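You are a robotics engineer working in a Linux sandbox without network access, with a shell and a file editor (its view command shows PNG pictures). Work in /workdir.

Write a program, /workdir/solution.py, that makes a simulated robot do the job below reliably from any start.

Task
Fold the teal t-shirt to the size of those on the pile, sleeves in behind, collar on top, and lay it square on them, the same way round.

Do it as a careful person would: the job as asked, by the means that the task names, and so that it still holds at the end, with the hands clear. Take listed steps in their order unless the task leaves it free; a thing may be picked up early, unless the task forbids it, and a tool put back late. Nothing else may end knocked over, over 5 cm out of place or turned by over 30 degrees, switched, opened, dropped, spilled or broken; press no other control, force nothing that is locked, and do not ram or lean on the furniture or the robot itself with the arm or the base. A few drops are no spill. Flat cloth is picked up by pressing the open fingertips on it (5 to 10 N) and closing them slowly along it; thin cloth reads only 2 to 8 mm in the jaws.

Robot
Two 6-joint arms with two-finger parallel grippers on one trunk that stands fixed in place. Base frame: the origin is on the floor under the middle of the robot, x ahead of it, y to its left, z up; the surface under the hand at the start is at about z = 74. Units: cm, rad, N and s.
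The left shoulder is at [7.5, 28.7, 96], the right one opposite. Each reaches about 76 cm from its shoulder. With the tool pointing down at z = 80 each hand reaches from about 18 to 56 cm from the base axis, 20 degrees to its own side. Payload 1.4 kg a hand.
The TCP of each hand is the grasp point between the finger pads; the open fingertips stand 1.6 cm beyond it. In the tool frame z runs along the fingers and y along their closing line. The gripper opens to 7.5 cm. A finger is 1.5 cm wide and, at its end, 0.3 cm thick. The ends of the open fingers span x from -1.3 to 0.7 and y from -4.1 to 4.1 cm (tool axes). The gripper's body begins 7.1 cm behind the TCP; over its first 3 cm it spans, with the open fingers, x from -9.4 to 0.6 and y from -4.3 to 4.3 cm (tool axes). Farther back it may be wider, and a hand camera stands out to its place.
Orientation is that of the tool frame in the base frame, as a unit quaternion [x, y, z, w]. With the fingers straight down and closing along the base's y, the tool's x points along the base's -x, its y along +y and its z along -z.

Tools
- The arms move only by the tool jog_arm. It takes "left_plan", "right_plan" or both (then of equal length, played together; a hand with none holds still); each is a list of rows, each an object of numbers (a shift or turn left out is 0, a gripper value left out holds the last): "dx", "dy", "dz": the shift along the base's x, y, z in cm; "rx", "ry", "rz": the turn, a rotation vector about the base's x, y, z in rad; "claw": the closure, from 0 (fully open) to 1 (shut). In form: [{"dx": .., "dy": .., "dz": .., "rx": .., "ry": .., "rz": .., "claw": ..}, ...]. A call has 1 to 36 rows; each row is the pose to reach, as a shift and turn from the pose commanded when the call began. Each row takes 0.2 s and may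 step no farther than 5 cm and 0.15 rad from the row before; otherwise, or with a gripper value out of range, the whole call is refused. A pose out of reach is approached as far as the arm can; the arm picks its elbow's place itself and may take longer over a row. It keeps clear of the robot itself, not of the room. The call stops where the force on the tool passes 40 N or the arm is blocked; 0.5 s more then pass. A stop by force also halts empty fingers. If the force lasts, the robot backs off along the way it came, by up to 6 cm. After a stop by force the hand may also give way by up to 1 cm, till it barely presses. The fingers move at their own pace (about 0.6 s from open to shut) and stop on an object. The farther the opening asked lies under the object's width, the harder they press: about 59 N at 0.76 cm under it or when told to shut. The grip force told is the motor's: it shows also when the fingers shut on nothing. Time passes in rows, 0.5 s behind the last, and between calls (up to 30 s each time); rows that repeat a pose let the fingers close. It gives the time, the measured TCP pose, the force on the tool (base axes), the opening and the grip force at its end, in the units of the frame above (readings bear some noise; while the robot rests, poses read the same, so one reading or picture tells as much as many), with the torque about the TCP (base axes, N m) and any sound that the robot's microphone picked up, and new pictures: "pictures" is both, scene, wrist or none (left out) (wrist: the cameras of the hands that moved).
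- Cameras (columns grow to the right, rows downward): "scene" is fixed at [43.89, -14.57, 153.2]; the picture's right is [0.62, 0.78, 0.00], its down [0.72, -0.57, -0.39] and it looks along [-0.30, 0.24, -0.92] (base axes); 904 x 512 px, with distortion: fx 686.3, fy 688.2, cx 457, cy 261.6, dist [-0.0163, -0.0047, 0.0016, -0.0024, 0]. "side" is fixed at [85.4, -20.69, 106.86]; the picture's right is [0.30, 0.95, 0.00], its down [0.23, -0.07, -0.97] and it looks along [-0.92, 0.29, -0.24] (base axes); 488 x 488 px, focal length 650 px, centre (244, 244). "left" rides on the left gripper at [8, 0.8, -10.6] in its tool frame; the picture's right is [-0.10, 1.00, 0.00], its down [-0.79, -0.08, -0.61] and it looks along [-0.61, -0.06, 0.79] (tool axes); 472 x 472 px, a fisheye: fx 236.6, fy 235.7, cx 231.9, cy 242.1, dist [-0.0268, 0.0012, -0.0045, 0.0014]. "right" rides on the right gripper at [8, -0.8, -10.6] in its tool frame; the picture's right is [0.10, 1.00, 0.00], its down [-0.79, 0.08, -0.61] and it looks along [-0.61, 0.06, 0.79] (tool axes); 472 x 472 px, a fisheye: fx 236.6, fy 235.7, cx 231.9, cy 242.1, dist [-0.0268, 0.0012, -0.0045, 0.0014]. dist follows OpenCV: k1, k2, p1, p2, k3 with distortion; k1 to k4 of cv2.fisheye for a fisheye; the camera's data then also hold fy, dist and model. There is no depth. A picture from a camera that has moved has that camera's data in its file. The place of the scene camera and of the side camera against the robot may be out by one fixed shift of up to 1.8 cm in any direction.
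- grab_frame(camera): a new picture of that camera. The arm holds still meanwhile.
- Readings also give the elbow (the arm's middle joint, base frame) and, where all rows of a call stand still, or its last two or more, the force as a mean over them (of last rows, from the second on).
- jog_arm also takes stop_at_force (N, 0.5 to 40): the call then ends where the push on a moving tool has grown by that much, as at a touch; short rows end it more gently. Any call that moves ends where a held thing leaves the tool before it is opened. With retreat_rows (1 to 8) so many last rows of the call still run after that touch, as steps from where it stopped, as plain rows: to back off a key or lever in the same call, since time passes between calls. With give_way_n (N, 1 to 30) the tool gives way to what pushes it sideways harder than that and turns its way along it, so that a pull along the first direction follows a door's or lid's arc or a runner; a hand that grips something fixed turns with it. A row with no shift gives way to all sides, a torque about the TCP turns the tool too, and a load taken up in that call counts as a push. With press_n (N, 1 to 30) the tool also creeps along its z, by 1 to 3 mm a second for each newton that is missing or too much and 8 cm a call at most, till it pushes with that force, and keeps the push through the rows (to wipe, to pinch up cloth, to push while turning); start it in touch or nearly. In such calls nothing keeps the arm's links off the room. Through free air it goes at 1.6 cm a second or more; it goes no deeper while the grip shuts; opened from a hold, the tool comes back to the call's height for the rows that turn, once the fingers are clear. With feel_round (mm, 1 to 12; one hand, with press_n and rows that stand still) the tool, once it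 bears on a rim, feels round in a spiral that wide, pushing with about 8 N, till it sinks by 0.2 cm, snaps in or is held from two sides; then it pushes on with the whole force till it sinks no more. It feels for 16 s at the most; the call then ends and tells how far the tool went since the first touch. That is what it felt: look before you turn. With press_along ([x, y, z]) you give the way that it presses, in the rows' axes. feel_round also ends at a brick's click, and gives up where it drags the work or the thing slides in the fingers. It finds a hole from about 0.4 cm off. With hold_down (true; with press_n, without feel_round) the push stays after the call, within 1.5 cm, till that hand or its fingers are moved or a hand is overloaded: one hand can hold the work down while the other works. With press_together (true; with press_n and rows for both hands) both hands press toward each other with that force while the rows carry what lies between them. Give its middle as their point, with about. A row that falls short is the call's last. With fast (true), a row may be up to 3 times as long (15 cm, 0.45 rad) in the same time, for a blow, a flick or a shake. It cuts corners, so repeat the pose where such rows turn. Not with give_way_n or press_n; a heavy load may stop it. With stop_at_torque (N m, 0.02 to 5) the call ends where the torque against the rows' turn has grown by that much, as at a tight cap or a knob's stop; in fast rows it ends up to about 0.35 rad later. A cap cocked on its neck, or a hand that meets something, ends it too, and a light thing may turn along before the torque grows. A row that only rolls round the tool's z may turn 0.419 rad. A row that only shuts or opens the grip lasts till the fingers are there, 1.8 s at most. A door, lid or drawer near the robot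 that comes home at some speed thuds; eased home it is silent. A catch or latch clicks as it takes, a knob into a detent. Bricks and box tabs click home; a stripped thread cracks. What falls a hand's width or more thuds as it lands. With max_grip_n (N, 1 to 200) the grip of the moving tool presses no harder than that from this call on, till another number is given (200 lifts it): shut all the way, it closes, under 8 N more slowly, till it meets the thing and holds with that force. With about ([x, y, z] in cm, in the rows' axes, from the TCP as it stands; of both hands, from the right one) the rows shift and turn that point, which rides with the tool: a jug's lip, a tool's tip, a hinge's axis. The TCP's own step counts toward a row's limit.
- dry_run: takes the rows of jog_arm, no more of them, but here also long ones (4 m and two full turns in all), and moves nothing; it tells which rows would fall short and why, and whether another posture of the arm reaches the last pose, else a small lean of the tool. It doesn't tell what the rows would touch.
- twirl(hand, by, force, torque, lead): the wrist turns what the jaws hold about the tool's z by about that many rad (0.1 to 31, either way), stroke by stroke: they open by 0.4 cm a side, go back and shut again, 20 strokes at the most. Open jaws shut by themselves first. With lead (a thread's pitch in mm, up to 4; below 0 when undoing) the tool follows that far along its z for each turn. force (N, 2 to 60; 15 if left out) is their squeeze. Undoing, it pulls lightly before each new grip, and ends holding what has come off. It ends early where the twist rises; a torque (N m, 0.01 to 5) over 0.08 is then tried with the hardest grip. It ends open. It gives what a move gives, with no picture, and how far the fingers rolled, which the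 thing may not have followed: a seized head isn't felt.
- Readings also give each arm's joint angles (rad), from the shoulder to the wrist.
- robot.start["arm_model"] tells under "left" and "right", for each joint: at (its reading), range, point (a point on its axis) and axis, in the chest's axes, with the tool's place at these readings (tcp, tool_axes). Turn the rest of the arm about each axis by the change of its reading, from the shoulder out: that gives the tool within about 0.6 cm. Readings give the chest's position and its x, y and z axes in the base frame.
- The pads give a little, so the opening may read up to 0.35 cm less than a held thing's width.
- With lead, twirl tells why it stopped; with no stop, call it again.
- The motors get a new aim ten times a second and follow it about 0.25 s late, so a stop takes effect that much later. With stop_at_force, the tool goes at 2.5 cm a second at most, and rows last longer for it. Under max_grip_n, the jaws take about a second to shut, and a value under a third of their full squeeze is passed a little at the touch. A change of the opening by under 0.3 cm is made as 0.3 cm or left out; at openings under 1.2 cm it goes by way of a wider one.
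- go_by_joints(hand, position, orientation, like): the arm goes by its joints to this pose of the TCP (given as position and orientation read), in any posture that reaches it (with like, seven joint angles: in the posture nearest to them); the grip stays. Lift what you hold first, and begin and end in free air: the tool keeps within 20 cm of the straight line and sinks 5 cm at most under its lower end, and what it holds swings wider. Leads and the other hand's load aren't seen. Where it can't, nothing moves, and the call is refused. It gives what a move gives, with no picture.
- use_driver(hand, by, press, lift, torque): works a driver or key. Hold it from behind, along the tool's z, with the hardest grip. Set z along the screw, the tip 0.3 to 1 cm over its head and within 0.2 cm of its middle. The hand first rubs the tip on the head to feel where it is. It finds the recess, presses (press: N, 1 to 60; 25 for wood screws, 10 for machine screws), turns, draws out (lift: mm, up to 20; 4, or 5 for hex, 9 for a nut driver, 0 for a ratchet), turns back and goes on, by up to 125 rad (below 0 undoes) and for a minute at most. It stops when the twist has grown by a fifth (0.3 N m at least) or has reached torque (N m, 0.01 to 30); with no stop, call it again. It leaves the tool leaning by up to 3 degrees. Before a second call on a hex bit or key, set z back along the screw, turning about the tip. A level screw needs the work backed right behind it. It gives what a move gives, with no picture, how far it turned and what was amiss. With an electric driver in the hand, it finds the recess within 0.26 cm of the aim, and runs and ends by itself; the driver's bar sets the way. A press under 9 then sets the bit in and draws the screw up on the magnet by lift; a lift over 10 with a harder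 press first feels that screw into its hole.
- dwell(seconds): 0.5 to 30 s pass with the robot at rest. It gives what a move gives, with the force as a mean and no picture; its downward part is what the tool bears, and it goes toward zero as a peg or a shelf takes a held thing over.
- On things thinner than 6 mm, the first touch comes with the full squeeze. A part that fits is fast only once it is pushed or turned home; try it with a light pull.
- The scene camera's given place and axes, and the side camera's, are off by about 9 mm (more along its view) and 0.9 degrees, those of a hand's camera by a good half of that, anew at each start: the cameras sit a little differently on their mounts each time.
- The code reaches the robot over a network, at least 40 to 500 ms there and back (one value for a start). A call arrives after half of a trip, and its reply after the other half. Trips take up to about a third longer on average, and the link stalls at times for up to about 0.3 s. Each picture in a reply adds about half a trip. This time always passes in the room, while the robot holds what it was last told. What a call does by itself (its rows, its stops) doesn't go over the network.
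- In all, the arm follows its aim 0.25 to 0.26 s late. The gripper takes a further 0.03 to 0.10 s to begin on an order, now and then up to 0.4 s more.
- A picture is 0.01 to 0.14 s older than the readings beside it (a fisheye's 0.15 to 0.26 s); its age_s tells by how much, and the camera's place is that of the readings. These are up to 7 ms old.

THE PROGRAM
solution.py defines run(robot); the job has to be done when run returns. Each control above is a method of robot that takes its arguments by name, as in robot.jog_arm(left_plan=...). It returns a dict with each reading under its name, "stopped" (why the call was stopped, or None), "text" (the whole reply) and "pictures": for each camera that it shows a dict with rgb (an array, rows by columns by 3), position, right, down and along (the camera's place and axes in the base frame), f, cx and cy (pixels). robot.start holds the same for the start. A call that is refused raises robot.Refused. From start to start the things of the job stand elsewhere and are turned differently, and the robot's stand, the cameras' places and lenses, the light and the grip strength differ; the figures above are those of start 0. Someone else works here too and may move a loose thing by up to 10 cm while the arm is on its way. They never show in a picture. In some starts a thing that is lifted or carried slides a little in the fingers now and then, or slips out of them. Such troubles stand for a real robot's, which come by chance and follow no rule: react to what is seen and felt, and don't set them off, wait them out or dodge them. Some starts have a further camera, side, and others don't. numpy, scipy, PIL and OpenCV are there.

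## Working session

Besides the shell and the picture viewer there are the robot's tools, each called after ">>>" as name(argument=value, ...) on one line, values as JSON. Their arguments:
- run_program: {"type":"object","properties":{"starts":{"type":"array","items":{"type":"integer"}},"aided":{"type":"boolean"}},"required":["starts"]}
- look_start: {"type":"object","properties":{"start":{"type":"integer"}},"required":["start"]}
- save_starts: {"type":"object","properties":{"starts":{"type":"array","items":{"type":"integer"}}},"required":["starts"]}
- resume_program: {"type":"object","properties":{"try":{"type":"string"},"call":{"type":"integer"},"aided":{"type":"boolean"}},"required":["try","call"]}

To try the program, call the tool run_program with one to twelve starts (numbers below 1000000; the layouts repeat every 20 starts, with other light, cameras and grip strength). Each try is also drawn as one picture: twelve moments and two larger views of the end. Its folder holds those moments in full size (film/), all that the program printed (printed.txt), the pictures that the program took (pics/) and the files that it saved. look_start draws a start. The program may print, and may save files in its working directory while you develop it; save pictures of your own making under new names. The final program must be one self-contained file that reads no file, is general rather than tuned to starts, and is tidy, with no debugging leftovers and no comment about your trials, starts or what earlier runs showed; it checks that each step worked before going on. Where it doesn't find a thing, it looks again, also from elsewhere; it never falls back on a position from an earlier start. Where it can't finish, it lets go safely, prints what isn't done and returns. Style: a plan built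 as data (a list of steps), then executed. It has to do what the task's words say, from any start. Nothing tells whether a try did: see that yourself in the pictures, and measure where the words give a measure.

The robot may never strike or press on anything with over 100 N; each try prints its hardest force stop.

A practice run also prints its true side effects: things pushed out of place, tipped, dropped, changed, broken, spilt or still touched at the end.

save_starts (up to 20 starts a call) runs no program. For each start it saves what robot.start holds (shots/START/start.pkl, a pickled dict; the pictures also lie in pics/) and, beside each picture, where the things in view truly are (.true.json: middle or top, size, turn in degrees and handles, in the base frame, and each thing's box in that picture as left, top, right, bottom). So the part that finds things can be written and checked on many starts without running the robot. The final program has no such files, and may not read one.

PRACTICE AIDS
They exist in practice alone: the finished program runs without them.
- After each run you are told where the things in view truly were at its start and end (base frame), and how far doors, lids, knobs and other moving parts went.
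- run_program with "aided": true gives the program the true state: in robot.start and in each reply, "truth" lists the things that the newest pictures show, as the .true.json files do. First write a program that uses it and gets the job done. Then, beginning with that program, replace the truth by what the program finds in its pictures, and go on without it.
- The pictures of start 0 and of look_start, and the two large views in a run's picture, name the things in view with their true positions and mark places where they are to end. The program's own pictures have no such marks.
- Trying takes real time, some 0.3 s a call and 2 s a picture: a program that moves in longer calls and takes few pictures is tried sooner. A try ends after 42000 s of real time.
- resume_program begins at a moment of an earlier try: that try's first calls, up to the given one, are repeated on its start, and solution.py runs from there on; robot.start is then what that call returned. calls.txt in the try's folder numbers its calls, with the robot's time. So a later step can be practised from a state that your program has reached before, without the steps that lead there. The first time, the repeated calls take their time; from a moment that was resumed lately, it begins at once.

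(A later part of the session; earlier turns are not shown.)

```bash
cd /workdir && sed -n 290,570p src/e_job.py; cat dev/variants.py dev/harness.py dev/build.sh
```

```text
        hem = corner(local[local[:, 0] > local[:, 0].max() - 8], 1, 1)
        require(np.ptp(local[:, 0]) > 36 and hem[1] < 21, "the shirt's near hem corner does not show")
        grips = {"left": (hem - [2.3, 0.6], fold.angle - 185, 4.5),
                 "right": ((local[:, 0].min() + 1.3, 2.3), fold.angle + 2, 5.0)}

        near = np.clip(min(28, self.room[1] - 35), max(26.7, self.room[0] + 3.7), 32)
        pile_side = max(self.pile.point(s * self.size[0] / 2, -self.size[1] / 2)[1] for s in (-1, 1))
        shoulder = np.clip(pile_side + 5.5, -14, -10.5)
        note("place", near=near, shoulder=shoulder, room=self.room)
        paths = {}
        for name, y, way in (("left", shoulder + 38.3, toward(0)), ("right", shoulder, 0.7 * toward(180))):
            spot, yaw, opening = grips[name]
            grip = self.hands[name].upright(at(fold.point(*spot), TABLE + 0.2), yaw, opening)
            paths[name] = brushed([grip, grip.moved(7 * UP, opening=0.0)] + [
                Goal(np.array([near + x, y, TABLE + z]), pointing(90 * SIDES[name], lean, 0), 0.0)
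                for x, z, lean in LAYING[name]], way)
        self.handle(paths, TABLE + 1, [(4, 4.5), (5, 3.5), (5, 3)])

    def check_laid_out(self):
        self.look_at_shirt(TABLE + 0.5, SHIRT_VIEWS)
        s, t = self.shirt_frame()[1].T
        note("laid", length=s.max(), width=t[s > 26].max(initial=0), sleeve=t[s < 24].max(), area=self.shirt.area)
        require(38 < s.max() < 48 and 22 < t[s > 26].max() < 32 and self.shirt.area > 950, "the shirt is not flat")

    def fold_far_side(self):
        """Fold in the far hem corner and the far sleeve, or the one of them that is still out."""
        frame, local = self.shirt_frame()
        hem = corner(local[local[:, 0] > local[:, 0].max() - 12], 1, 1) - [2.0, 0.6]
        cuff = corner(local[local[:, 0] < 24], -0.2, 1) + [1.0, -1.0]
        cuff[1] -= np.clip(frame.point(*cuff)[0] + 3.5 - self.room[1], 0, 6)
        note("flat", frame=frame, hem=hem, cuff=cuff)
        paths = {}
        for name, (s, t), yaw, last in (("left", hem, -180, -180), ("right", cuff, -18, 0)):
            span = max(t - 1.5 - FAR_FOLD[name], 3.5)
            if t > self.size[1] + 1.5:
                grip = self.hands[name].upright(at(frame.point(s, t), TABLE + 0.2), frame.angle + yaw, 4.5)
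                end = Goal(at(frame.point(s, t - 2 * span - 0.2), TABLE + 2.2),
                           pointing(frame.angle + last, 25, frame.angle - 90), 0.0)
                paths[name] = brushed([grip] + arch(grip, end, 0.8 * span), toward(frame.angle + 90))
        require(paths, "there is no corner to fold the far side by")
        self.handle(paths, TABLE + 0.5, [(8, 3), (5, 3)])

    def check_strip(self):
        self.look_at_shirt(TABLE + 0.8, FOLDED_VIEWS)
        s, t = self.shirt_frame()[1].T
        note("strip", length=s.max(), widths=[t[np.abs(s - place) < 2].max(initial=0) for place in (7, 15, 23, 31, 39)])
        require(38 < s.max() < 48, "the shirt is rucked up")
        require(t.max() < self.size[1] + 3, "the far side sticks out")

    def fold_in_half(self):
        """Take both shoulders, draw the shirt to the middle of the table and fold the chest over onto the hem."""
        frame, local = self.shirt_frame()
        s, t = local.T
        require(s.max() > 38, "the shirt does not lie at its full length")
        spots = {name: corner(local[s < 8], -0.6, side) + [0.6, -0.8 * side] for name, side in SIDES.items()}
        first = np.mean([spot[0] for spot in spots.values()])
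        hem = np.median(s[(s > s.max() - 4) & (t > 2) & (t < 16)])
        drag = np.clip(frame.point(hem, 9)[1] - 8, 8, 22)
        land = hem - drag + HALF_OVER - first
        width = np.percentile(t[s > hem - 5], 90)
        self.hem = Frame(frame.point(hem, width / 2), frame.angle), width
        note("half", width=width, frame=frame, spots=spots, hem=hem, drag=drag, land=land)
        stages = [(first - 0.5, 5, 0, 0), (first - drag + 6, 15, 0, 0)]
        stages += [(land - short, z, over, last) for short, z, over, last in OVER]

        def plan(outward, *hands):
            paths = {}
            for name, (yaw, lean) in zip(HANDS, hands):
                arm, (s, t), yaw = self.hands[name], spots[name], yaw + frame.angle - 90
                path = [arm.upright(at(frame.point(s, t), TABLE + 0.3), yaw, 3.6, lean)]
                for along, z, over, last in stages:
                    place = frame.point(along + (1 - 2 * over) * (s - first), t + (1 - last) * (outward + DRIFT) + last * SPREAD[name])
                    path.append(crossed(arm, at(place, TABLE + z), yaw, more=last * LAND_LEAN[name]))
                paths[name] = brushed(path, toward(frame.angle), 3.0)
            return paths

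        choices = [(outward, *hands) for outward in (0, 2, 4) for hands in (((-70, 20), (72, 24)), ((-85, 28), (80, 20)))]
        self.handle(self.first_possible(plan, choices), TABLE + 0.8, [(2, 3), (2, 3), (3, 3), (5, 3)])

    def check_halved(self):
        self.look_at_shirt(TABLE + 1.5, FOLDED_VIEWS)
        _, length, width = self.shirt.box(90)
        note("halved", length=length, width=width)
        require(17 < length < 28 and width < 26 and len(self.shirt.print) > 40, "the chest does not lie on the hem")

    def smooth_collar(self):
        """Where the collar has stayed folded back, stroke it forward."""
        frame, short = self.collar_end()
        if len(short) > 1:
            t = np.clip(short.mean(), -3.5, 3.5)
            path = [self.hands["right"].upright(at(frame.point(s, t), TABLE + z), frame.angle - 10, 7.0, 35)
                    for s, z in ((0, 11), (0.5, 4.5), (2, 3), (9, 3), (15, 2.7), (18, 3), (18.5, 12))]
            for leg in (path[:3], path[3:4], path[4:]):
                self.hands.move({"right": leg}, step=2.5)
            self.check_halved()

    def check_collar(self):
        require(len(self.collar_end()[1]) <= 1, "the collar is folded back")

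    def unhandiness(self, pile):
        """By how many cm a pile with this frame lies too far, too near or too close to the shirt to lay it there."""
        length, width = self.size
        nearest = min(pile.point(s * length / 2, t * width / 2)[0] for s in (-1, 1) for t in (-1, 1))
        front, back = (np.linalg.norm(pile.point(s, 2 - width / 2) - self.hands["left"].points[0, :2])
                       for s in (length / 2 - 2, -length / 2))
        gap = (-pile.local(self.shirt.points[::4])[:, 1]).min() - width / 2
        return np.maximum([front - 64, back - 59, max(26, self.room[0] + 1) - nearest, 2 - gap], 0) @ [1, 0.5, 0.7, 2]

    def bring_pile_near(self):
        """The left hand cannot reach across to most places of the pile: slide the pile toward it."""
        self.slide_pile(self.unhandiness)

    def check_pile_near(self):
        require(self.unhandiness(self.pile) < 6, "the pile is out of the left hand's reach")

    def carry_over(self):
        """Pinch all layers below both shoulders, lift the folded shirt and draw it onto the pile."""
        box, length, _ = self.shirt.box(90)
        local, whole, spots, openings = box.local(self.shirt.points), max(length, 21), {}, {}
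        hem, hem_width = self.hem
        for name, side in SIDES.items():
            s = 25.25 - 0.35 * whole - length / 2 - HOLD[name][0]
            edge = np.median(local[(np.abs(local[:, 0] - s + 1) < 1.5) & (side * local[:, 1] > 5), 1])
            beyond = side * hem.local(box.point(s, edge))[1] - hem_width / 2 - HEM_SLACK[name]
            inside = HOLD[name][1] + np.clip(beyond, 0, 1.5)
            spots[name], openings[name] = np.array([s, edge - side * inside]), min(2 * inside + 1.4, OPEN)
        s = np.mean([spot[0] for spot in spots.values()])
        hang = s + length / 2
        start = Frame(box.point(s, 0), box.angle)
        place = Frame(self.pile.point(hang - whole / 2 + AHEAD, ASIDE), self.pile.angle + TWIST)
        note("carry", openings=openings, box=box, length=length, width=_, spots=spots, pile=self.pile)

        # The hands' middle, their height, the share of the turn to the pile's way round, how far the shirt hangs.
        lifted, hung = start.point(-0.6 * hang, 0), place.point(-BACK - hang, SWAY)
        stages = [(start.point(-0.5, 0), TABLE + 6, 0, 0), (start.point(-0.3 * hang, 0), TABLE + 0.75 * hang, 0, 0.3),
                  (lifted, TABLE + hang + 3, 0.1, 0.6)]
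        stages += [(lifted + part * (hung - lifted), PILE_TOP + hang + 2.5, turn, 1)
                   for part, turn in ((0.3, 0.45), (0.65, 0.85), (1, 1))]
        stages += [(place.origin + part * (hung - place.origin), PILE_TOP + high * hang, 1, hangs)
                   for part, high, hangs in LANDING] + [(place.origin, PILE_TOP + RELEASE, 1, 0)]

        def plan(inward, heading, pitch, *hands):
            paths = {}
            for (name, side), (yaw, lean) in zip(SIDES.items(), hands):
                arm, (ahead, t) = self.hands[name], spots[name] - [s, -inward * (name == "left")]
                path = [arm.upright(at(start.point(ahead, t), TABLE + 0.6), start.angle + yaw, openings[name], lean)]
                roll = turn_matrix(np.radians(ROLL[name]) * side * at(start.axes()[0], 0))
                path[0] = path[0]._replace(tool=roll @ path[0].tool)
                for middle, z, turn, hangs in stages:
                    frame = Frame(middle, start.angle + turn * (place.angle - start.angle))
                    tip = at(frame.point(ahead * (1 - hangs), t + side * (TAUT + 0.5 * hangs)), z + ahead * hangs)
                    if turn < 1:
                        path.append(crossed(arm, tip, frame.angle + yaw, turn ** 2))
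                    elif name == "left":
                        path.append(arm.leaning(tip, frame.angle + yaw, 38, 70, heading + (-65 - heading) * hangs))
                    else:
                        path.append(arm.leaning(tip, frame.angle + yaw, pitch + (13 - pitch) * hangs, 70, frame.angle))
                paths[name] = path + [path[-1].moved(at(np.array([on, side * out]) @ place.axes(), z), opening=SLIP_OPEN)
                                      for on, out, z in SLIP_OUT]
            return paths

        self.handle(self.first_possible(plan, CARRY_WAYS), TABLE + 1.5, [(3, 3), (3, 3), (3, 3), (3, 3), (4, 3)])

    def shoulders(self):
        """For each side, the corner of the shirt's shoulder in the pile's frame, and its way to the pile's corner."""
        local = self.pile.local(self.shirt.points)
        corners = {side: corner(local, 1, 0.7 * side) for side in SIDES.values()}
        return [(side, point, (self.size / 2 - SHOULDER) * [1, side] - point) for side, point in corners.items()]

    def square_shoulders(self):
        """Draw each shoulder that lies off the pile's corner to it."""
        arm = self.hands["right"]
        for side, point, way in self.shoulders():
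            note("shoulder", side=side, point=point, way=way)
            way = np.clip(way, [0, -3], 3.5)
            if np.linalg.norm(way) > 0.9:
                shift = at(way @ self.pile.axes(), 0)
                tip = at(self.pile.point(*point - [1.6, 1.6 * side]), PILE_TOP + 0.4)
                grip = arm.upright(tip, self.pile.angle, 2.0 if SQUARE == "press" else 4.0)
                self.hands.move({"right": [grip.moved(6 * UP)]}, step=4.5)
                if SQUARE == "press":
                    self.press({"right": grip}, SQUARE_PRESS)
                    self.hands.move({"right": [arm.goal.moved(shift)]}, step=0.6, wait=1)
                    self.hands.move({"right": [grip.moved(shift + 1.5 * UP), grip.moved(shift + 7 * UP)]})
                else:
                    self.pinch({"right": grip})
                    held = grip._replace(opening=0.0)
                    self.hands.move({"right": [held.moved(2 * UP), held.moved(shift + 2 * UP), held.moved(shift + 0.6 * UP)]}, step=1)
                    self.hands.move({"right": [grip.moved(shift + 0.6 * UP), grip.moved(shift + 0.6 * UP), grip.moved(shift + 7 * UP)]})

    def check_squared(self):
        self.look_at_shirt(PILE_TOP + 0.9, [above(self.pile)] + PILE_VIEWS)
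        box, *size = self.shirt.box(self.pile.angle)
        self.beneath = Frame(box.local(self.pile.origin), self.pile.angle - box.angle)
        note("squared", beneath=self.beneath, excess=size - self.size, ways=[way for _, _, way in self.shoulders()])

    def check_on_pile(self):
        self.look_at_shirt(PILE_TOP + 0.9, [above(self.pile)] + PILE_VIEWS)
        box, *size = self.shirt.box(self.pile.angle)
        if np.linalg.norm(box.origin - self.pile.origin) > 15:
            self.check_halved()
            self.look_at_pile()
            raise Trouble("the shirt still lies on the table")
        self.beneath = Frame(box.local(self.pile.origin), self.pile.angle - box.angle)
        excess = size - self.size
        note("placed", beneath=self.beneath, excess=excess)

    def displacement(self, pile):
        """By how many cm a pile with this frame is out of its place, 10 degrees counting as 1."""
        return np.linalg.norm(pile.origin - self.home.origin) + abs(pile.angle - self.home.angle) / 10

    def put_pile_back(self):
        if self.home:
            self.slide_pile(self.displacement)

    def check_pile_back(self):
        self.home and note("back", off=self.pile.local(self.home.origin), turn=self.home.angle - self.pile.angle)
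        require(not self.home or np.linalg.norm(self.pile.origin - self.home.origin) < 4.5
                and abs(self.pile.angle - self.home.angle) < 25, "the pile is not back in its place")


# ------------------------------------------------------------------ the plan

class Step(NamedTuple):
    what: str
    do: Callable
    check: Callable
    anyway: bool = False    # done also after an earlier step has failed


PLAN = [
    Step("find the shirt and the pile", Job.find_things, Job.check_found),
    Step("lay the shirt out, its near side folded in", Job.lay_out, Job.check_laid_out),
    Step("fold the far side in", Job.fold_far_side, Job.check_strip),
    Step("fold the shirt in half", Job.fold_in_half, Job.check_halved),
    Step("smooth the collar", Job.smooth_collar, Job.check_collar),
    Step("slide the pile into reach of both hands", Job.bring_pile_near, Job.check_pile_near),
    Step("lay the shirt square on the pile", Job.carry_over, Job.check_on_pile),
    Step("square the shoulders", Job.square_shoulders, Job.check_squared),
    Step("slide the pile back to its place", Job.put_pile_back, Job.check_pile_back, anyway=True),
]


def fault_in(action, job):
    """Do it. If it goes wrong, free the hands and give the reason."""
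    try:
        action(job)
    except (Trouble, ValueError, IndexError, cv2.error) as trouble:
        note("trouble", text=traceback.format_exc()[-700:])
        job.clear_hands()
        return trouble if isinstance(trouble, Trouble) else Trouble("the shirt's outline cannot be made out")
    return None


def attempt(step, job):
    """Do the step till its check passes, three times at most. Gives what is then still amiss, or None."""
    for _ in range(3):
        mishap = fault_in(step.do, job)
        if mishap:
            print(f"While trying to {step.what}: {mishap}.")
        fault = fault_in(step.check, job)
        if not fault or isinstance(fault, PastMending):
            break
    return fault


def run(robot):
    job, undone = Job(robot), []
    for step in PLAN:
        fault = attempt(step, job) if step.anyway or not undone else "an earlier step failed"
        if fault:
            undone.append(f"Not done: {step.what} ({fault}).")
    print("\n".join(undone) or "The shirt lies folded on the pile.")

V = dict(film=())
R8 = dict(ROLL={'left': 8, 'right': 7})
VARIANTS = [{}, dict(SQUARE='pinch') | R8, R8, dict(SQUARE='pinch')]

# ---- development harness
import os, pickle, time, traceback, sys
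LOG = []
def _short(v):
    if isinstance(v, np.ndarray): return np.round(v, 2).tolist()
    if isinstance(v, (float, np.floating)): return round(float(v), 2)
    if isinstance(v, Goal): return _short(v.tip)
    if isinstance(v, dict): return {k: _short(x) for k, x in v.items()}
    if isinstance(v, (tuple, list)): return [_short(x) for x in v]
    return v
def _plain(v):
    if isinstance(v, dict): return {k: _plain(x) for k, x in v.items()}
    if isinstance(v, (tuple, list)): return [_plain(x) for x in v]
    return v
def _stack():
    f, names = sys._getframe(), []
    while f:
        if f.f_code.co_filename == _stack.__code__.co_filename and f.f_code.co_name[0] not in '_<' and f.f_code.co_name not in ('run', 'note', 'call', 'attempt', 'fault_in'): names.append(f.f_code.co_name)
        f = f.f_back
    return '/'.join(names[::-1])
def note(tag, **data):
    LOG.append(dict(kind='note', tag=tag, where=_stack(), **_plain(data)))
    open('log.txt', 'a').write(f"  # {tag} {_short(data)}\n")
class Recorder:
    def __init__(s, robot): s.r, s.start, s.Refused, s.t0, s.n, s.truth = robot, robot.start, robot.Refused, time.time(), 0, None
    def __getattr__(s, name):
        def call(**kw):
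            where = _stack()
            if name == 'jog_arm' and any(w in where for w in V.get('film', ())) and 'survey' not in where and 'pinch' not in where and 'aim_at' not in where: kw = dict(kw, pictures='both')
            rep = getattr(s.r, name)(**kw); s.n += 1; s.truth = rep.get('truth', s.truth)
            LOG.append(dict(kind=name, n=s.n, where=where, args=kw, reply=rep))
            o = f"{s.n} {name} {where} t={rep.get('time_s')} real={time.time()-s.t0:.0f} stop={rep.get('stopped')}"
            if name == 'jog_arm':
                for h in HANDS:
                    if h + '_plan' in kw: o += f" | {h[0]} n={len(kw[h+'_plan'])} p={rep[h+'_position']} F={rep[h+'_wrist_force']} w={rep[h+'_grip_width']} g={rep[h+'_grasp_force']}"
            open('log.txt', 'a').write(o + '\n')
            return rep
        return call
_move, _view, _run = Hands.move, Arm.view, run
def _move2(self, paths, *a, **k):
    _move(self, paths, *a, **k)
    note('miss', **{h: self[h].truly(self[h].joints)[0] - self[h].goal.tip for h in paths})
def _view2(self, picture, strict=False):
    v = _view(self, picture, strict)
    if v is None: return v
    LOG.append(dict(kind='view', where=_stack(), name=self.name, errors=self.errors.copy(), data={k: x for k, x in v.__dict__.items() if k not in ('edges', 'lengths')}))
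    return v
Hands.move, Arm.view = _move2, _view2
def run(robot):
    number = int(os.getcwd().split('start')[-1].split('_')[0])
    V.update(VARIANTS[(number // 20) % len(VARIANTS)])
    globals().update({k: v for k, v in V.items() if k.isupper()})
    note('variant', **V)
    try:
        _run(Recorder(robot))
    except Exception:
        print(traceback.format_exc().splitlines()[-1][-150:]); open('log.txt', 'a').write(traceback.format_exc())
    finally:
        pickle.dump(LOG, open('log.pkl', 'wb'))
cd /workdir; cat src/[a-e]_*.py dev/variants.py dev/harness.py > solution.py; python -c "import solution"
```

```bash
cd /workdir && cat dev/load.py dev/sq.py dev/final.py dev/fake.py; ls runs | tail -30; cat runs/030_start4647/printed.txt; ls runs/030_start4647
```

```text
import sys,pickle,glob,time,os,json
sys.path.insert(0,'dev')
exec(''.join(open(f).read() for f in sorted(glob.glob('src/[a-e]_*.py'))))
np.set_printoptions(precision=1,suppress=True,linewidth=200)
def ortho(v,z,B):
    import geo
    cam=dict(rgb=v.rgb,position=v.place,right=v.axes[0],down=v.axes[1],along=v.axes[2],f=v.focal[0],fy=v.focal[1],cx=v.centre[0],cy=v.centre[1],dist=v.dist,model='fisheye')
    im=geo.ortho(cam,*B,z=z); im=np.clip((im/255.)**0.8*255*1.1,0,255).astype(np.uint8)
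    return geo.grid(im,*B,step=10)
def dot(im,B,p,c=(0,255,255),r=3): cv2.circle(im,(int((B[3]-p[1])*B[4]),int((B[1]-p[0])*B[4])),r,c,-1)
def line(im,B,P,c=(255,0,0),closed=True): cv2.polylines(im,[np.int32([[(B[3]-p[1])*B[4],(B[1]-p[0])*B[4]] for p in P])],closed,c,1)
def sheet(ims,cols,out):
    ims=list(ims)
    while len(ims)%cols: ims.append(np.zeros_like(ims[0]))
    cv2.imwrite(out,np.vstack([np.hstack(ims[i:i+cols]) for i in range(0,len(ims),cols)]),[1,87])
def thing(truth,name='teal'):
    return next((t for t in truth or [] if name in t['name']),None)
import solution as _S
def load(d):
    return pickle.load(open(d+'/log.pkl','rb'))
def mkview(e):
    v=View.__new__(View); v.__dict__.update(e['data']); return v
exec(open('dev/load.py').read())
# sq.py RUN: on the pile before and after squaring (pairs), with true corner errors
run=sys.argv[1]; ims=[]; only=sys.argv[2:]
def errs(L,i):
    trs=[x['reply'].get('truth') for x in L[:i] if 'reply' in x]; t=next(thing(tr) for tr in trs[::-1] if thing(tr)); y=next(thing(tr,'yellow t') for tr in trs[::-1] if thing(tr,'yellow t'))
    F=Frame(np.array(y['centre'][:2]),y['yaw']+90); c=F.local(np.array(t['corners'])[:,:2]); S=((1,-1),(1,1),(-1,1),(-1,-1))
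    e=np.array([corner(c,a,b) for a,b in S])-np.array(S)*[11.45,9.45]
    return t,F,' '.join('%4.1f,%4.1f'%tuple(p) for p in e)+' nk %4.1f,%4.1f h%.1f'%(*(F.local(np.array(t['neck'][:2]))-[11.45,0]),t['top_z']-78.2)
for d in sorted(glob.glob(f'runs/{run}_*'),key=lambda d:int(d.split('start')[-1])):
    if not os.path.exists(d+'/log.pkl'): continue
    L=load(d); n=int(d.split('start')[-1]); out=f'{n} v{(n//20)%4}'
    for w in ('check_on_pile','check_squared'):
        I=[i for i,e in enumerate(L) if e['kind']=='view' and w in e['where']]
        if not I: im=np.zeros((256,240,3),np.uint8); ims.append(im); continue
        i=I[0] if w=='check_on_pile' else I[-1]; t,F,txt=errs(L,i); out+=' | '+txt
        c=np.round(F.origin); B=[c[0]-16,c[0]+16,c[1]-15,c[1]+15,8]; im=ortho(mkview(L[i]),79.0,B)
        line(im,B,[F.point(a*11.45,b*9.45) for a,b in((1,1),(1,-1),(-1,-1),(-1,1))]); line(im,B,t['corners'],(0,0,255))
        cv2.putText(im,str(n),(30,18),0,0.6,(255,0,0),2); ims.append(im)
    print(out,[np.round(e['way'],1).tolist() for e in L if e.get('tag')=='shoulder'])
sheet(ims,6,'view/f.jpg')
exec(open('dev/load.py').read())
# final.py out run cols where: first packet view of that step for each start, over the pile
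out,run,cols=sys.argv[1],sys.argv[2],int(sys.argv[3]); ims=[]; which=int(sys.argv[4]) if len(sys.argv)>4 else 0
for d in sorted(glob.glob(f'runs/{run}_*'),key=lambda d:int(d.split('start')[-1])):
    if not os.path.exists(d+'/log.pkl'): continue
    L=load(d); I=[i for i,e in enumerate(L) if e['kind']=='view' and 'check_on_pile' in e['where']]
    if not I: continue
    i=I[which]; e=L[i]; trs=[x['reply'].get('truth') for x in L[:i] if 'reply' in x]; t=thing(trs[-1]); y=next(thing(tr,'yellow t') for tr in trs[::-1] if thing(tr,'yellow t'))
    c=np.round(y['centre'][:2]); B=[c[0]-19,c[0]+19,c[1]-17,c[1]+17,9]
    im=ortho(mkview(e),79.2,B); F=Frame(np.array(y['centre'][:2]),y['yaw']+90)
    line(im,B,[F.point(a*11.45,b*9.45) for a,b in((1,1),(1,-1),(-1,-1),(-1,1))])
    txt=''
    if t:
        for p in t['own_corners']+[t['neck']]: dot(im,B,p,r=2)
        line(im,B,t['corners'],(0,0,255)); txt=f" top {t['top_z']}"
    cv2.putText(im,d.split('start')[-1]+txt,(30,18),0,0.6,(255,0,0),2); ims.append(im)
sheet(ims,cols,out)
# kinematic stand-in: canned flat shapes, no physics; only to catch coding errors
import sys,pickle,os,copy; sys.path.insert(0,'/workdir'); import numpy as np, cv2
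import solution as S; sys.path.insert(0,'/workdir/dev'); import cm
from scipy.spatial.transform import Rotation
num=int(sys.argv[1]); start=pickle.load(open(f'/workdir/shots/4/start.pkl','rb'))
d=f'/tmp/fake_start{num}'; os.makedirs(d,exist_ok=True); os.chdir(d); open('log.txt','w')
def poly(P): return np.int32([[(x+20)*4,(y+100)*4] for x,y in P])
F=S.Frame(np.array([35.,-14]),90); PF=S.Frame(np.array([28.,-32]),10)
def fr(P,F=F): return [F.point(*p) for p in P]
STATES=[[(33.5,19),(42,18),(47,16.5),(44.5,5),(49,2),(51,7),(56.5,7),(52,-5),(44,-15),(36,-22),(32,-22),(30.5,-19)],
 fr([(-1.5,-5.2),(0,0),(-1.5,5.2),(2.1,13.4),(8,26),(15.5,21.5),(16,16.7),(41.1,16.5),(41.1,-9),(0.7,-9.3)]),
 fr([(-1.5,-5.2),(0,0),(-1.5,5.2),(0.7,9.4),(41.1,9),(41.1,-9),(0.7,-9.3)]),
 fr([(25,-5.2),(23.5,0),(25,5.2),(23,9.4),(3,9),(3,-9),(23,-9.3)]),
 fr([(0,-9),(0,9),(21,9),(23,5),(22,0),(23,-5),(21,-9)],PF),
 fr([(0,-9),(0,9),(21,9),(23,5),(22,0),(23,-5),(21,-9)],S.Frame(PF.point(2,1),4)),
 fr([(0,-9),(0,9),(21,9),(23,5),(22,0),(23,-5),(21,-9)],PF)]
class Fake:
    class Refused(Exception): pass
    def __init__(s):
        s.start=copy.deepcopy(start); s.arms={h:S.Arm(h,start) for h in S.HANDS}; s.t=0; s.state=0
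        s.cmd={h:(a.tcp,a.tool) for h,a in s.arms.items()}
        s.cam={h:start['pictures'][h] for h in S.HANDS}
        s.rel={h:((np.array(c['position'])-s.cmd[h][0])@s.cmd[h][1],np.array([c[n] for n in('right','down','along')])@s.cmd[h][1]) for h,c in s.cam.items()}
        s.start['pictures']={h:s.pic(h) for h in S.HANDS}
    def pic(s,h):
        a=s.arms[h]; c=dict(s.cam[h]); c['position']=a.tcp+a.tool@s.rel[h][0]; c['right'],c['down'],c['along']=s.rel[h][1]@a.tool.T
        m=np.zeros((800,600,3),np.uint8); m[:]=(120,70,30); m[160:640,160:480]=(200,180,150)
        cv2.fillPoly(m,[poly(fr([(0,-9),(0,9),(21.5,9),(21.5,-9)],PF))],(230,175,30)); cv2.circle(m,tuple(map(int,poly([PF.point(8,0)])[0])),15,(240,130,70),-1)
        cv2.fillPoly(m,[poly(STATES[min(s.state,6)])],(40,140,125))
        if s.state==3: cv2.circle(m,tuple(map(int,poly([F.point(12.5+3*(s.t<70),0)])[0])),14,(240,130,70),-1)
        v=S.View.__new__(S.View); v.focal=np.array([c['f'],c['fy']]); v.centre=np.array([c['cx'],c['cy']]); v.dist=np.array(c['dist']); v.axes=np.array([c['right'],c['down'],c['along']])
        r=v.rays(np.stack(np.meshgrid(np.arange(472.),np.arange(472.)),-1)); k=(75-c['position'][2])/np.minimum(r[...,2],-1e-3)
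        c['rgb']=cv2.remap(m,np.float32((c['position'][0]+k*r[...,0]+20)*4),np.float32((c['position'][1]+k*r[...,1]+100)*4),1); return c
    def reply(s):
        r=dict(truth=[],time_s=round(s.t,1),stopped=None,text='',pictures={})
        for h,a in s.arms.items():
            r.update({h+'_position':a.tcp.round(2).tolist(),h+'_orientation':Rotation.from_matrix(a.tool).as_quat(),h+'_grip_width':a.opening,h+'_joint angles':np.insert(a.joints,2,0),h+'_wrist_force':[0,0,9],h+'_grasp_force':0})
        return r
    def grab_frame(s,camera): s.t+=0.3; r=s.reply(); r['pictures']={camera:s.pic(camera)} if camera in S.HANDS else {}; return r
    def dwell(s,seconds): return s.reply()
    def dry_run(s,**kw): return dict(text='')
    def jog_arm(s,**kw):
        opened=False; Q={h:[a.joints] for h,a in s.arms.items()}
        for h,a in s.arms.items():
            if h+'_plan' not in kw: continue
            assert 1<=len(kw[h+'_plan'])<=36
            p0,R0=s.cmd[h]; lp,lR=p0,R0
            for row in kw[h+'_plan']:
                p=p0+[row['dx'],row['dy'],row['dz']]; R=S.turn_matrix([row['rx'],row['ry'],row['rz']])@R0
                assert np.linalg.norm(p-lp)<=5 and np.linalg.norm(S.turn_vector(R@lR.T))<=0.15; lp,lR=p,R
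                q,miss,_=a.solve(S.Goal(p+S.TIP*R[:,2],R,0),a.joints)
                if miss>1.5: print('unreachable',h,p,miss)
                e=q-a.joints; a.joints=np.where(e>a.LAG_UP,q-a.LAG_UP,np.where(e<-a.LAG_DOWN,q+a.LAG_DOWN,a.joints))
                tip,tool=a.truly(a.joints)[:2]
                if tip[2]<74.2: a.joints=a.solve(S.Goal(S.at(tip,74.2),tool,0),a.joints)[0]
                Q[h].append(q); w=max(0.3,7.5*(1-row['claw'])); opened|=a.opening<0.5 and w>0.5 and h=='right'; a.opening=w
            s.cmd[h]=(p,R); a.tcp,a.tool=a.forward(a.joints)[:2]; n=len(kw[h+'_plan'])
        c=[cm.clearance(s.arms,{h:q[min(i,len(q)-1)] for h,q in Q.items()}) for i in range(n+1)]; c=np.array([(a,min(b.values())) for a,b in c])
        if c.min()<1.5: print('tight',S._stack(),c.min(0).round(1),c.argmin(0),n)
        s.state+=opened; s.t+=0.2*n+0.8
        return s.reply()
S.View.mount=lambda s:None
S.run(Fake()); print(open('log.txt').read()[-int(sys.argv[2]):])
027_start4287
027_start4300
028_start4320
028_start4343
028_start4366
028_start4389
029_start4403
029_start4432
029_start4445
029_start4467
029_start4480
029_start4509
029_start4526
029_start4553
029_start4562
029_start4598
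029_start4611
029_start4635
030_start4647
030_start4663
030_start4692
030_start4705
030_start4720
030_start4741
030_start4764
030_start4788
030_start4810
030_start4834
030_start4856
030_start4877
The shirt lies folded on the pile.
calls.txt
film
film.png
log.pkl
log.txt
pics
printed.txt
solution.py
```

```bash
cd /workdir && python dev/sq.py 030
```

```text
4647 v0 | -1.9, 0.3 -0.8,-2.0  0.1, 1.2  0.1, 1.1 nk -3.1, 0.7 h4.1 | -1.5, 0.7  0.4,-1.9  0.1, 1.2  0.1, 1.1 nk -2.4, 1.4 h3.7 [[1.2, -0.3], [-1.0, 1.7]]
4663 v1 | -1.8,-1.0 -0.2,-0.2  1.4,-0.2  0.5, 0.2 nk -0.1,-0.1 h4.3 |  0.2,-0.6  0.2,-0.3  2.2,-0.1  1.3, 0.2 nk  0.9, 0.1 h4.9 [[2.4, 1.3], [0.3, -0.1]]
4692 v2 | -2.1, 0.5 -0.5,-0.1  4.0, 3.6 -1.3, 1.5 nk -1.1, 0.9 h5.6 | -1.8, 0.7 -0.4, 0.0  4.0, 3.6 -1.3, 1.5 nk -0.9, 1.0 h5.3 [[1.6, -0.2], [0.5, 1.0]]
4705 v3 | -2.4,-0.7 -0.9, 0.9  2.5, 2.2  0.2, 1.3 nk -0.6, 1.2 h4.0 | -0.2, 0.2  1.3,-0.6  2.8, 1.9  1.0, 0.9 nk  0.7, 0.5 h3.9 [[1.8, 0.5], [0.7, -0.9]]
4720 v0 | -1.6,-1.1  0.3,-1.2  1.0,-0.1  0.6,-0.1 nk  0.2, 0.7 h3.6 | -1.1,-0.7  0.2,-1.1  1.0,-0.1  0.6,-0.1 nk  0.3, 0.9 h3.6 [[1.4, 0.9], [0.4, 0.3]]
4741 v1 | -3.0,-1.0  0.7,-1.5 -1.6,-0.8 -0.9, 1.8 nk -0.6, 0.5 h4.8 | -0.2, 0.3  1.5,-0.4 -2.2,-1.1  0.8, 0.5 nk  0.7, 2.0 h4.6 [[2.8, 1.1], [-0.7, 1.0]]
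4764 v2 | -2.1, 0.4 -1.1, 1.5  4.1, 3.1 -1.2, 3.4 nk -0.4, 2.4 h5.2 | -1.4, 1.2 -0.8, 1.4  4.1, 3.1 -1.2, 3.4 nk -0.2, 2.4 h4.8 [[1.5, -0.2], [1.4, 0.2]]
4788 v3 | -2.1,-1.4  0.8,-1.5  1.7, 1.2  0.4, 1.2 nk -0.2,-0.5 h3.3 |  0.1, 0.5  1.0,-1.6  2.1, 1.0  0.9, 1.0 nk  0.7,-0.6 h3.3 [[1.7, 1.0], [-0.1, 0.8]]
4810 v0 | -2.6,-2.8 -0.4,-1.5  1.5,-0.2  0.3, 0.2 nk -0.5,-1.9 h4.1 | -1.7,-1.8 -0.3,-1.4  1.5,-0.2  0.3, 0.1 nk  0.0,-1.4 h4.0 [[2.5, 2.4], [0.7, 1.2]]
4834 v1 |  0.8, 2.1 -0.9, 2.7  1.4,-0.5  2.6,-0.2 nk  0.3, 4.3 h3.7 |  0.7, 0.3  2.6,-1.5  2.5,-0.4  2.6,-0.4 nk  0.7, 0.8 h3.5 [[-0.3, -2.0], [2.0, -2.7]]
4856 v2 | -1.4, 0.0  0.1,-0.1  1.4, 1.1  0.5, 1.1 nk  0.4, 2.1 h4.1 | -1.1, 0.3  0.5,-0.0  1.4, 1.1  0.6, 1.1 nk  0.7, 2.3 h3.9 [[1.7, 0.4], [1.0, -0.5]]
4877 v3 | -1.3,-0.0 -0.2,-0.7  1.6, 0.3  1.2,-0.1 nk -0.9, 0.3 h3.6 | -0.5, 0.2  0.4,-1.6  2.1, 0.5  1.2,-0.2 nk  0.6,-0.5 h3.9 [[1.1, 0.5], [0.5, 0.6]]
```

View /workdir/view/f.jpg

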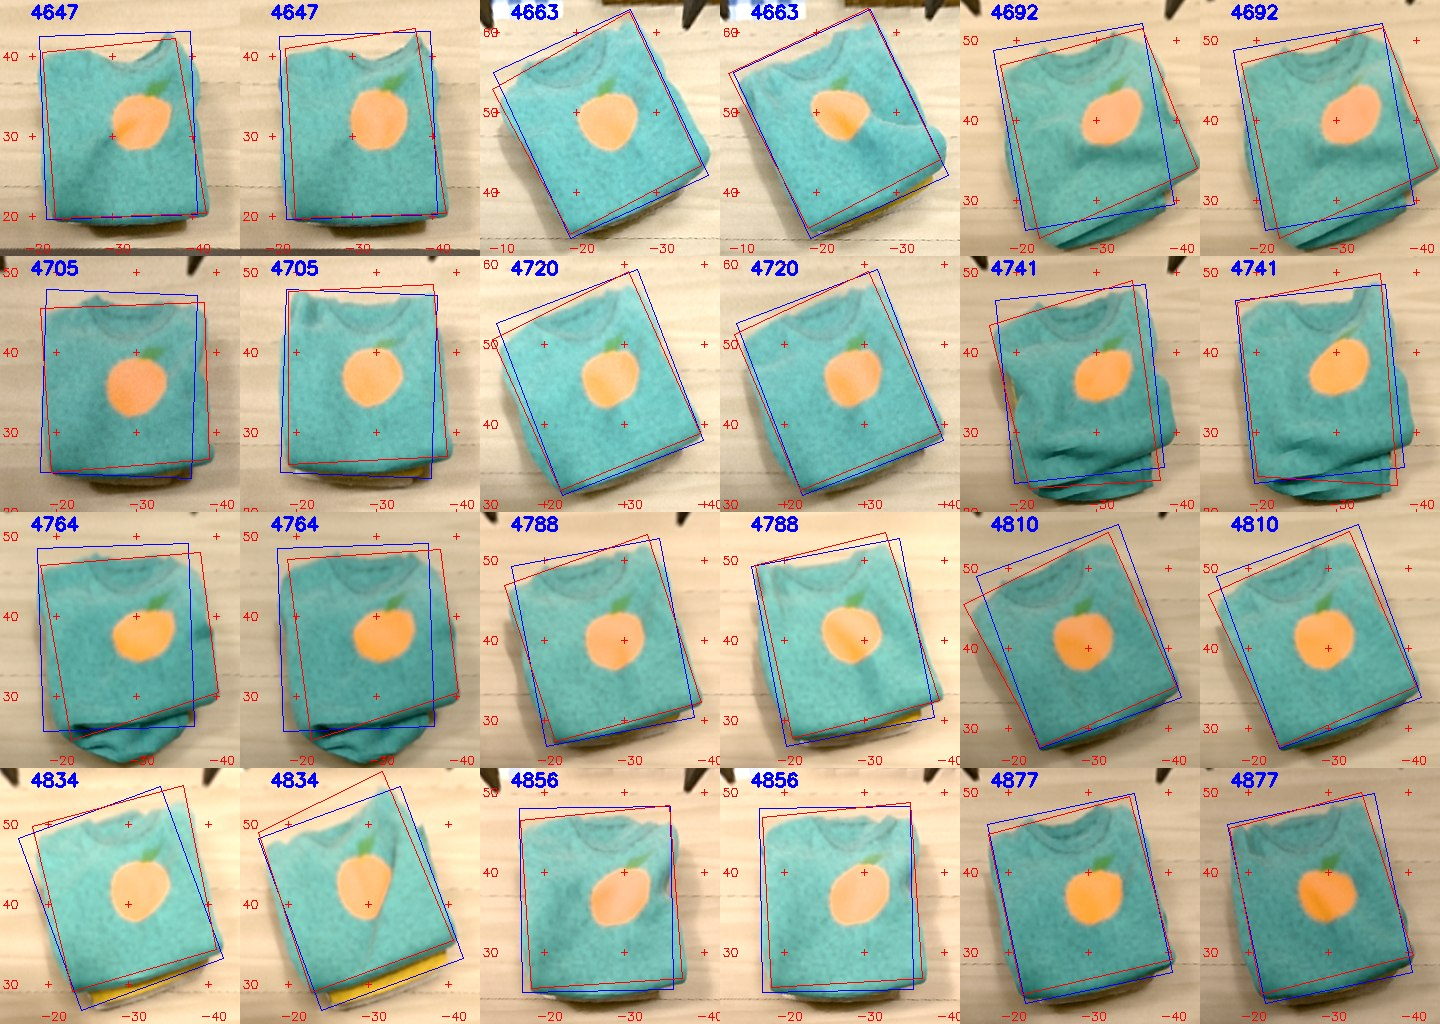

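View /workdir/runs/030_start4720/film.png

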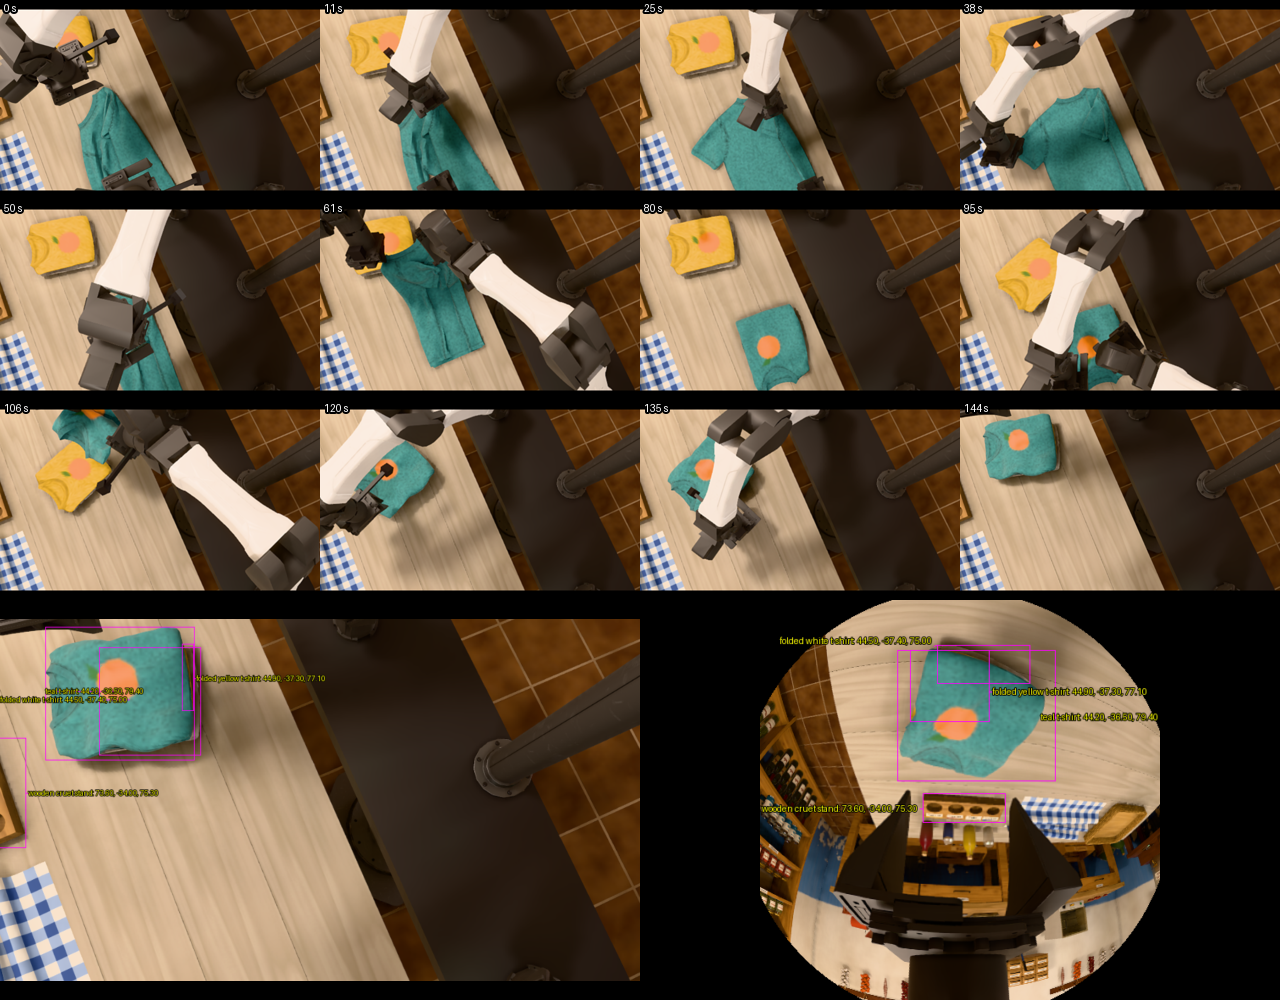

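```bash
cd /workdir && cat dev/p7.py; python dev/p7.py 026 027 028 029 030
```

```text
exec(open('dev/load.py').read())
R=[]
for run in sys.argv[1:]:
  for d in sorted(glob.glob(f'runs/{run}_*'),key=lambda d:int(d.split('start')[-1])):
    if not os.path.exists(d+'/log.pkl'): continue
    L=load(d); K=[i for i,e in enumerate(L) if e.get('tag')=='held' and 'carry' in e['where']]
    H=[i for i,e in enumerate(L) if e.get('tag')=='half']
    if not K or not H: continue
    k=K[0]; ic=max(i for i,e in enumerate(L[:k]) if e.get('tag')=='carry'); c=L[ic]
    tr=lambda i: next(thing(x['reply'].get('truth')) for x in L[:i][::-1] if 'reply' in x and thing(x['reply'].get('truth')))
    t0=tr(H[0]); t1=tr(ic); P=[i for i,e in enumerate(L) if e['kind']=='view' and 'check_on_pile' in e['where']]
    if not P: continue
    t2=tr(P[0]); h=L[H[0]]; S=Frame(np.array(h['frame'][0]),h['frame'][1])
    F0=Frame(np.array(t0['centre'][:2]),90); cs=F0.local(np.array(t0['corners'])[:,:2]); own0=F0.local(np.array(t0['own_corners'])[:2,:2])
    hn,hf=corner(cs,1,-1),corner(cs,1,1); a=own0[0,1]-hn[1]; b=hf[1]-own0[1,1]
    box=Frame(np.array(c['box'][0]),c['box'][1]); own=box.local(np.array(t1['own_corners'])[:2,:2])
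    sp={n:np.array(v) for n,v in c['spots'].items()}
    o0,o1=S.local(np.array(t0['own_corners'])[:2,:2]),S.local(np.array(t1['own_corners'])[:2,:2])
    nk=lambda t: np.linalg.norm(np.array(t['own_corners'])[:2,:2]-t['neck'][:2],axis=1)
    W=list(L[k]['widths'].values()); drop=nk(t2)-nk(t1)
    R.append([int(run),int(d[-4:]),sp['left'][1]-(own[0,1]-a),own[0,0]-sp['left'][0],W[0]*10,drop[0],own[1,1]+b-sp['right'][1],own[1,0]-sp['right'][0],W[1]*10,drop[1],*(o1-o0)[:,1],(o1-o0)[:,0].mean()+h['drag'],S.local(box.point(*sp['left']))[1],S.local(box.point(*sp['right']))[1],S.local(F0.point(*hn))[1],S.local(F0.point(*hf))[1]])
R=np.array(R); pickle.dump(R,open('view/r7.pkl','wb'))
print('run start | L in down w drop | R in down w drop | hem dt L R, ds | spots t in strip frame | hem edges')
for r in R[np.argsort(R[:,4])][:26]: print(int(r[0]),int(r[1]),r[2:6],r[6:10],r[10:13],r[13:15],r[15:])
for run in set(R[:,0]): print(run,R[R[:,0]==run][:,2:].mean(0),'\n    ',R[R[:,0]==run][:,2:].std(0))
print('drops',R[(R[:,5]>4)|(R[:,9]>4)][:,:10])
run start | L in down w drop | R in down w drop | hem dt L R, ds | spots t in strip frame | hem edges
30 4692 [ 1.2  2.9  3.7 14.7] [2.5 2.1 9.  0.2] [ 0.6 -0.3  0.1] [ 1.7 16. ] [-0.2 18.6]
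27 4174 [ 2.6  0.8  4.  -1.4] [1.5 1.1 7.5 0.3] [-0.6 -1.5  0.1] [ 1.2 15.6] [-0.7 18.7]
29 4553 [-0.4  2.1  4.2 10.2] [-0.1  1.6  8.8  1.3] [-0.2 -1.7 -0.1] [ 0.1 16.2] [ 0.6 17.8]
27 4287 [1.8 0.8 4.3 3.6] [ 0.7  0.2  7.8 -0.7] [ 0.8 -0.6 -0.2] [ 1.8 16.3] [-0.8 17.6]
30 4741 [ 1.8  1.4  4.3 15.3] [2.1 1.3 9.  0. ] [ 0.2 -0.1 -0.5] [ 1.8 15.9] [-0.2 18.1]
27 4216 [1.  0.9 4.4 0.1] [ 0.2  0.7  7.9 -0.3] [ 0.5 -0.9 -0.4] [ 1.1 16.1] [-0.5 17.1]
29 4480 [-0.2  3.   4.5  8.1] [0.5 1.2 6.9 1.6] [ 0.6 -0.9 -0.3] [ 0.7 17.7] [ 0.1 19. ]
29 4445 [ 1.   1.3  4.6 -0.6] [-1.   2.3  6.1  0.8] [-0.3 -2.5  0.3] [ 0.6 16.5] [-0.1 18.1]
30 4856 [0.5 1.8 4.6 0.8] [ 3.4  1.4 17.1  0.1] [ 1.9  1.3 -0.9] [ 1.9 15.4] [-0.5 17.6]
29 4635 [ 1.   0.7  4.7 -3.3] [ 2.7  1.5  7.  -1.4] [1.4 0.9 0.4] [ 2.8 17.2] [ 0.2 18.8]
29 4562 [ 0.8  1.6  4.7 -0.9] [ 0.6  1.5  7.4 -0.4] [ 0.8  0.1 -0.7] [ 1.1 16.7] [-0.5 17.2]
30 4764 [ 1.4  1.6  4.8 14.1] [2.2 1.7 9.4 0.2] [ 0.5 -0.5 -0.3] [ 1.7 16.4] [-0.2 19.2]
27 4300 [ 1.7  1.2  4.8 -0.1] [2.2 0.9 8.1 0.3] [-0.1 -0.1  0.1] [ 1.5 16.3] [-0.1 18.7]
26 3987 [ 1.2  2.3  4.8 -0.4] [2.4 1.5 7.7 0.3] [ 0.8 -0.  -1.1] [ 1.9 16.2] [-0.1 18.6]
30 4720 [ 1.8  1.5  4.9 -0.7] [1.3 1.7 8.9 0.3] [ 0.  -0.5 -1.1] [ 2.  16.2] [ 0.2 18. ]
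26 4070 [ 1.6  1.2  4.9 -0.8] [-1.   2.1  6.6  0.2] [ 0.4 -1.7 -0.3] [ 2.1 17.5] [ 0.2 18.3]
26 3917 [ 2.2  1.5  5.1 -0.5] [1.3 1.8 8.5 0.2] [ 0.6 -0.1 -0.8] [ 2.2 17. ] [-0.7 18.4]
27 4082 [ 0.6  0.9  5.6 -1.7] [-0.1  0.8  7.5  0.5] [-1.1 -1.9  0.5] [-1.1 15.5] [-0.6 17.3]
29 4432 [ 1.3  2.3  5.7 -2.6] [2.1 1.9 7.3 1.5] [-0.3 -0.2 -0.4] [ 0.9 15.7] [ 0.3 18.4]
30 4788 [ 2.5  1.7  5.7 -0.2] [1.9 1.7 8.8 0.5] [-0.4 -0.8 -0.5] [ 1.7 16.1] [-0.4 18.7]
29 4598 [ 2.   1.5  5.7 -0.6] [ 0.8  1.4  6.6 -0.4] [-0.3 -0.7 -0.1] [ 1.7 15.9] [ 0.  17.4]
30 4647 [-0.   1.1  5.8 -4.2] [ 3.1  1.3  8.2 -2.2] [ 1.6  0.7 -0.4] [ 1.7 16.5] [-0.  18.8]
29 4403 [ 0.3  2.5  5.9 -0.3] [0.5 0.9 6.8 0.6] [ 0.3 -0.7 -0.3] [ 0.4 16.9] [-0.3 18.1]
30 4663 [ 2.   2.   5.9 -1.3] [ 1.3  0.4  8.6 -0.2] [-0.2 -0.6 -1. ] [ 1.7 16.1] [-0.3 17.9]
26 3891 [2.2 1.8 5.9 0.2] [-0.1  2.2  6.3  0.7] [ 0.3 -0.1 -0.9] [ 2.7 17.5] [ 0.  17.5]
27 4125 [ 1.4  0.7  6.2 -2.1] [ 1.7  1.1  8.1 -0.7] [-0.2 -0.6 -0.1] [ 1.  16.1] [-0.3 18.3]
26.0 [ 1.8  2.   6.4 -0.4  1.2  1.8  7.4  0.5 -0.  -0.9 -0.4  1.6 16.4 -0.1 18.5] 
     [0.6 0.6 1.1 0.6 1.2 0.3 1.  0.6 0.5 0.9 0.6 0.7 0.8 0.3 0.5]
27.0 [ 1.8  0.9  5.7 -0.7  1.2  0.8  8.  -0.1 -0.3 -1.  -0.   1.2 16.  -0.4 18.2] 
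     [0.6 0.3 1.3 1.6 0.7 0.4 0.5 0.5 0.6 0.8 0.2 0.8 0.5 0.2 0.7]
29.0 [ 0.8  2.   5.4  0.8  1.1  1.6  7.1  0.4  0.3 -0.6 -0.2  1.2 16.7  0.1 18.3] 
     [0.7 0.7 0.8 4.1 1.1 0.4 0.7 1.  0.6 0.9 0.4 0.8 0.6 0.4 0.7]
30.0 [ 1.7  1.8  5.8  3.   1.5  1.6  9.2  0.   0.3 -0.7 -0.3  1.8 16.1 -0.3 18.4] 
     [0.8 0.4 1.4 6.9 1.2 0.4 2.5 0.7 0.8 1.1 0.6 0.1 0.4 0.2 0.4]
drops [[  29.  4480.    -0.2    3.     4.5    8.1    0.5    1.2    6.9    1.6]
 [  29.  4553.    -0.4    2.1    4.2   10.2   -0.1    1.6    8.8    1.3]
 [  30.  4692.     1.2    2.9    3.7   14.7    2.5    2.1    9.     0.2]
 [  30.  4741.     1.8    1.4    4.3   15.3    2.1    1.3    9.     0. ]
 [  30.  4764.     1.4    1.6    4.8   14.1    2.2    1.7    9.4    0.2]]
```

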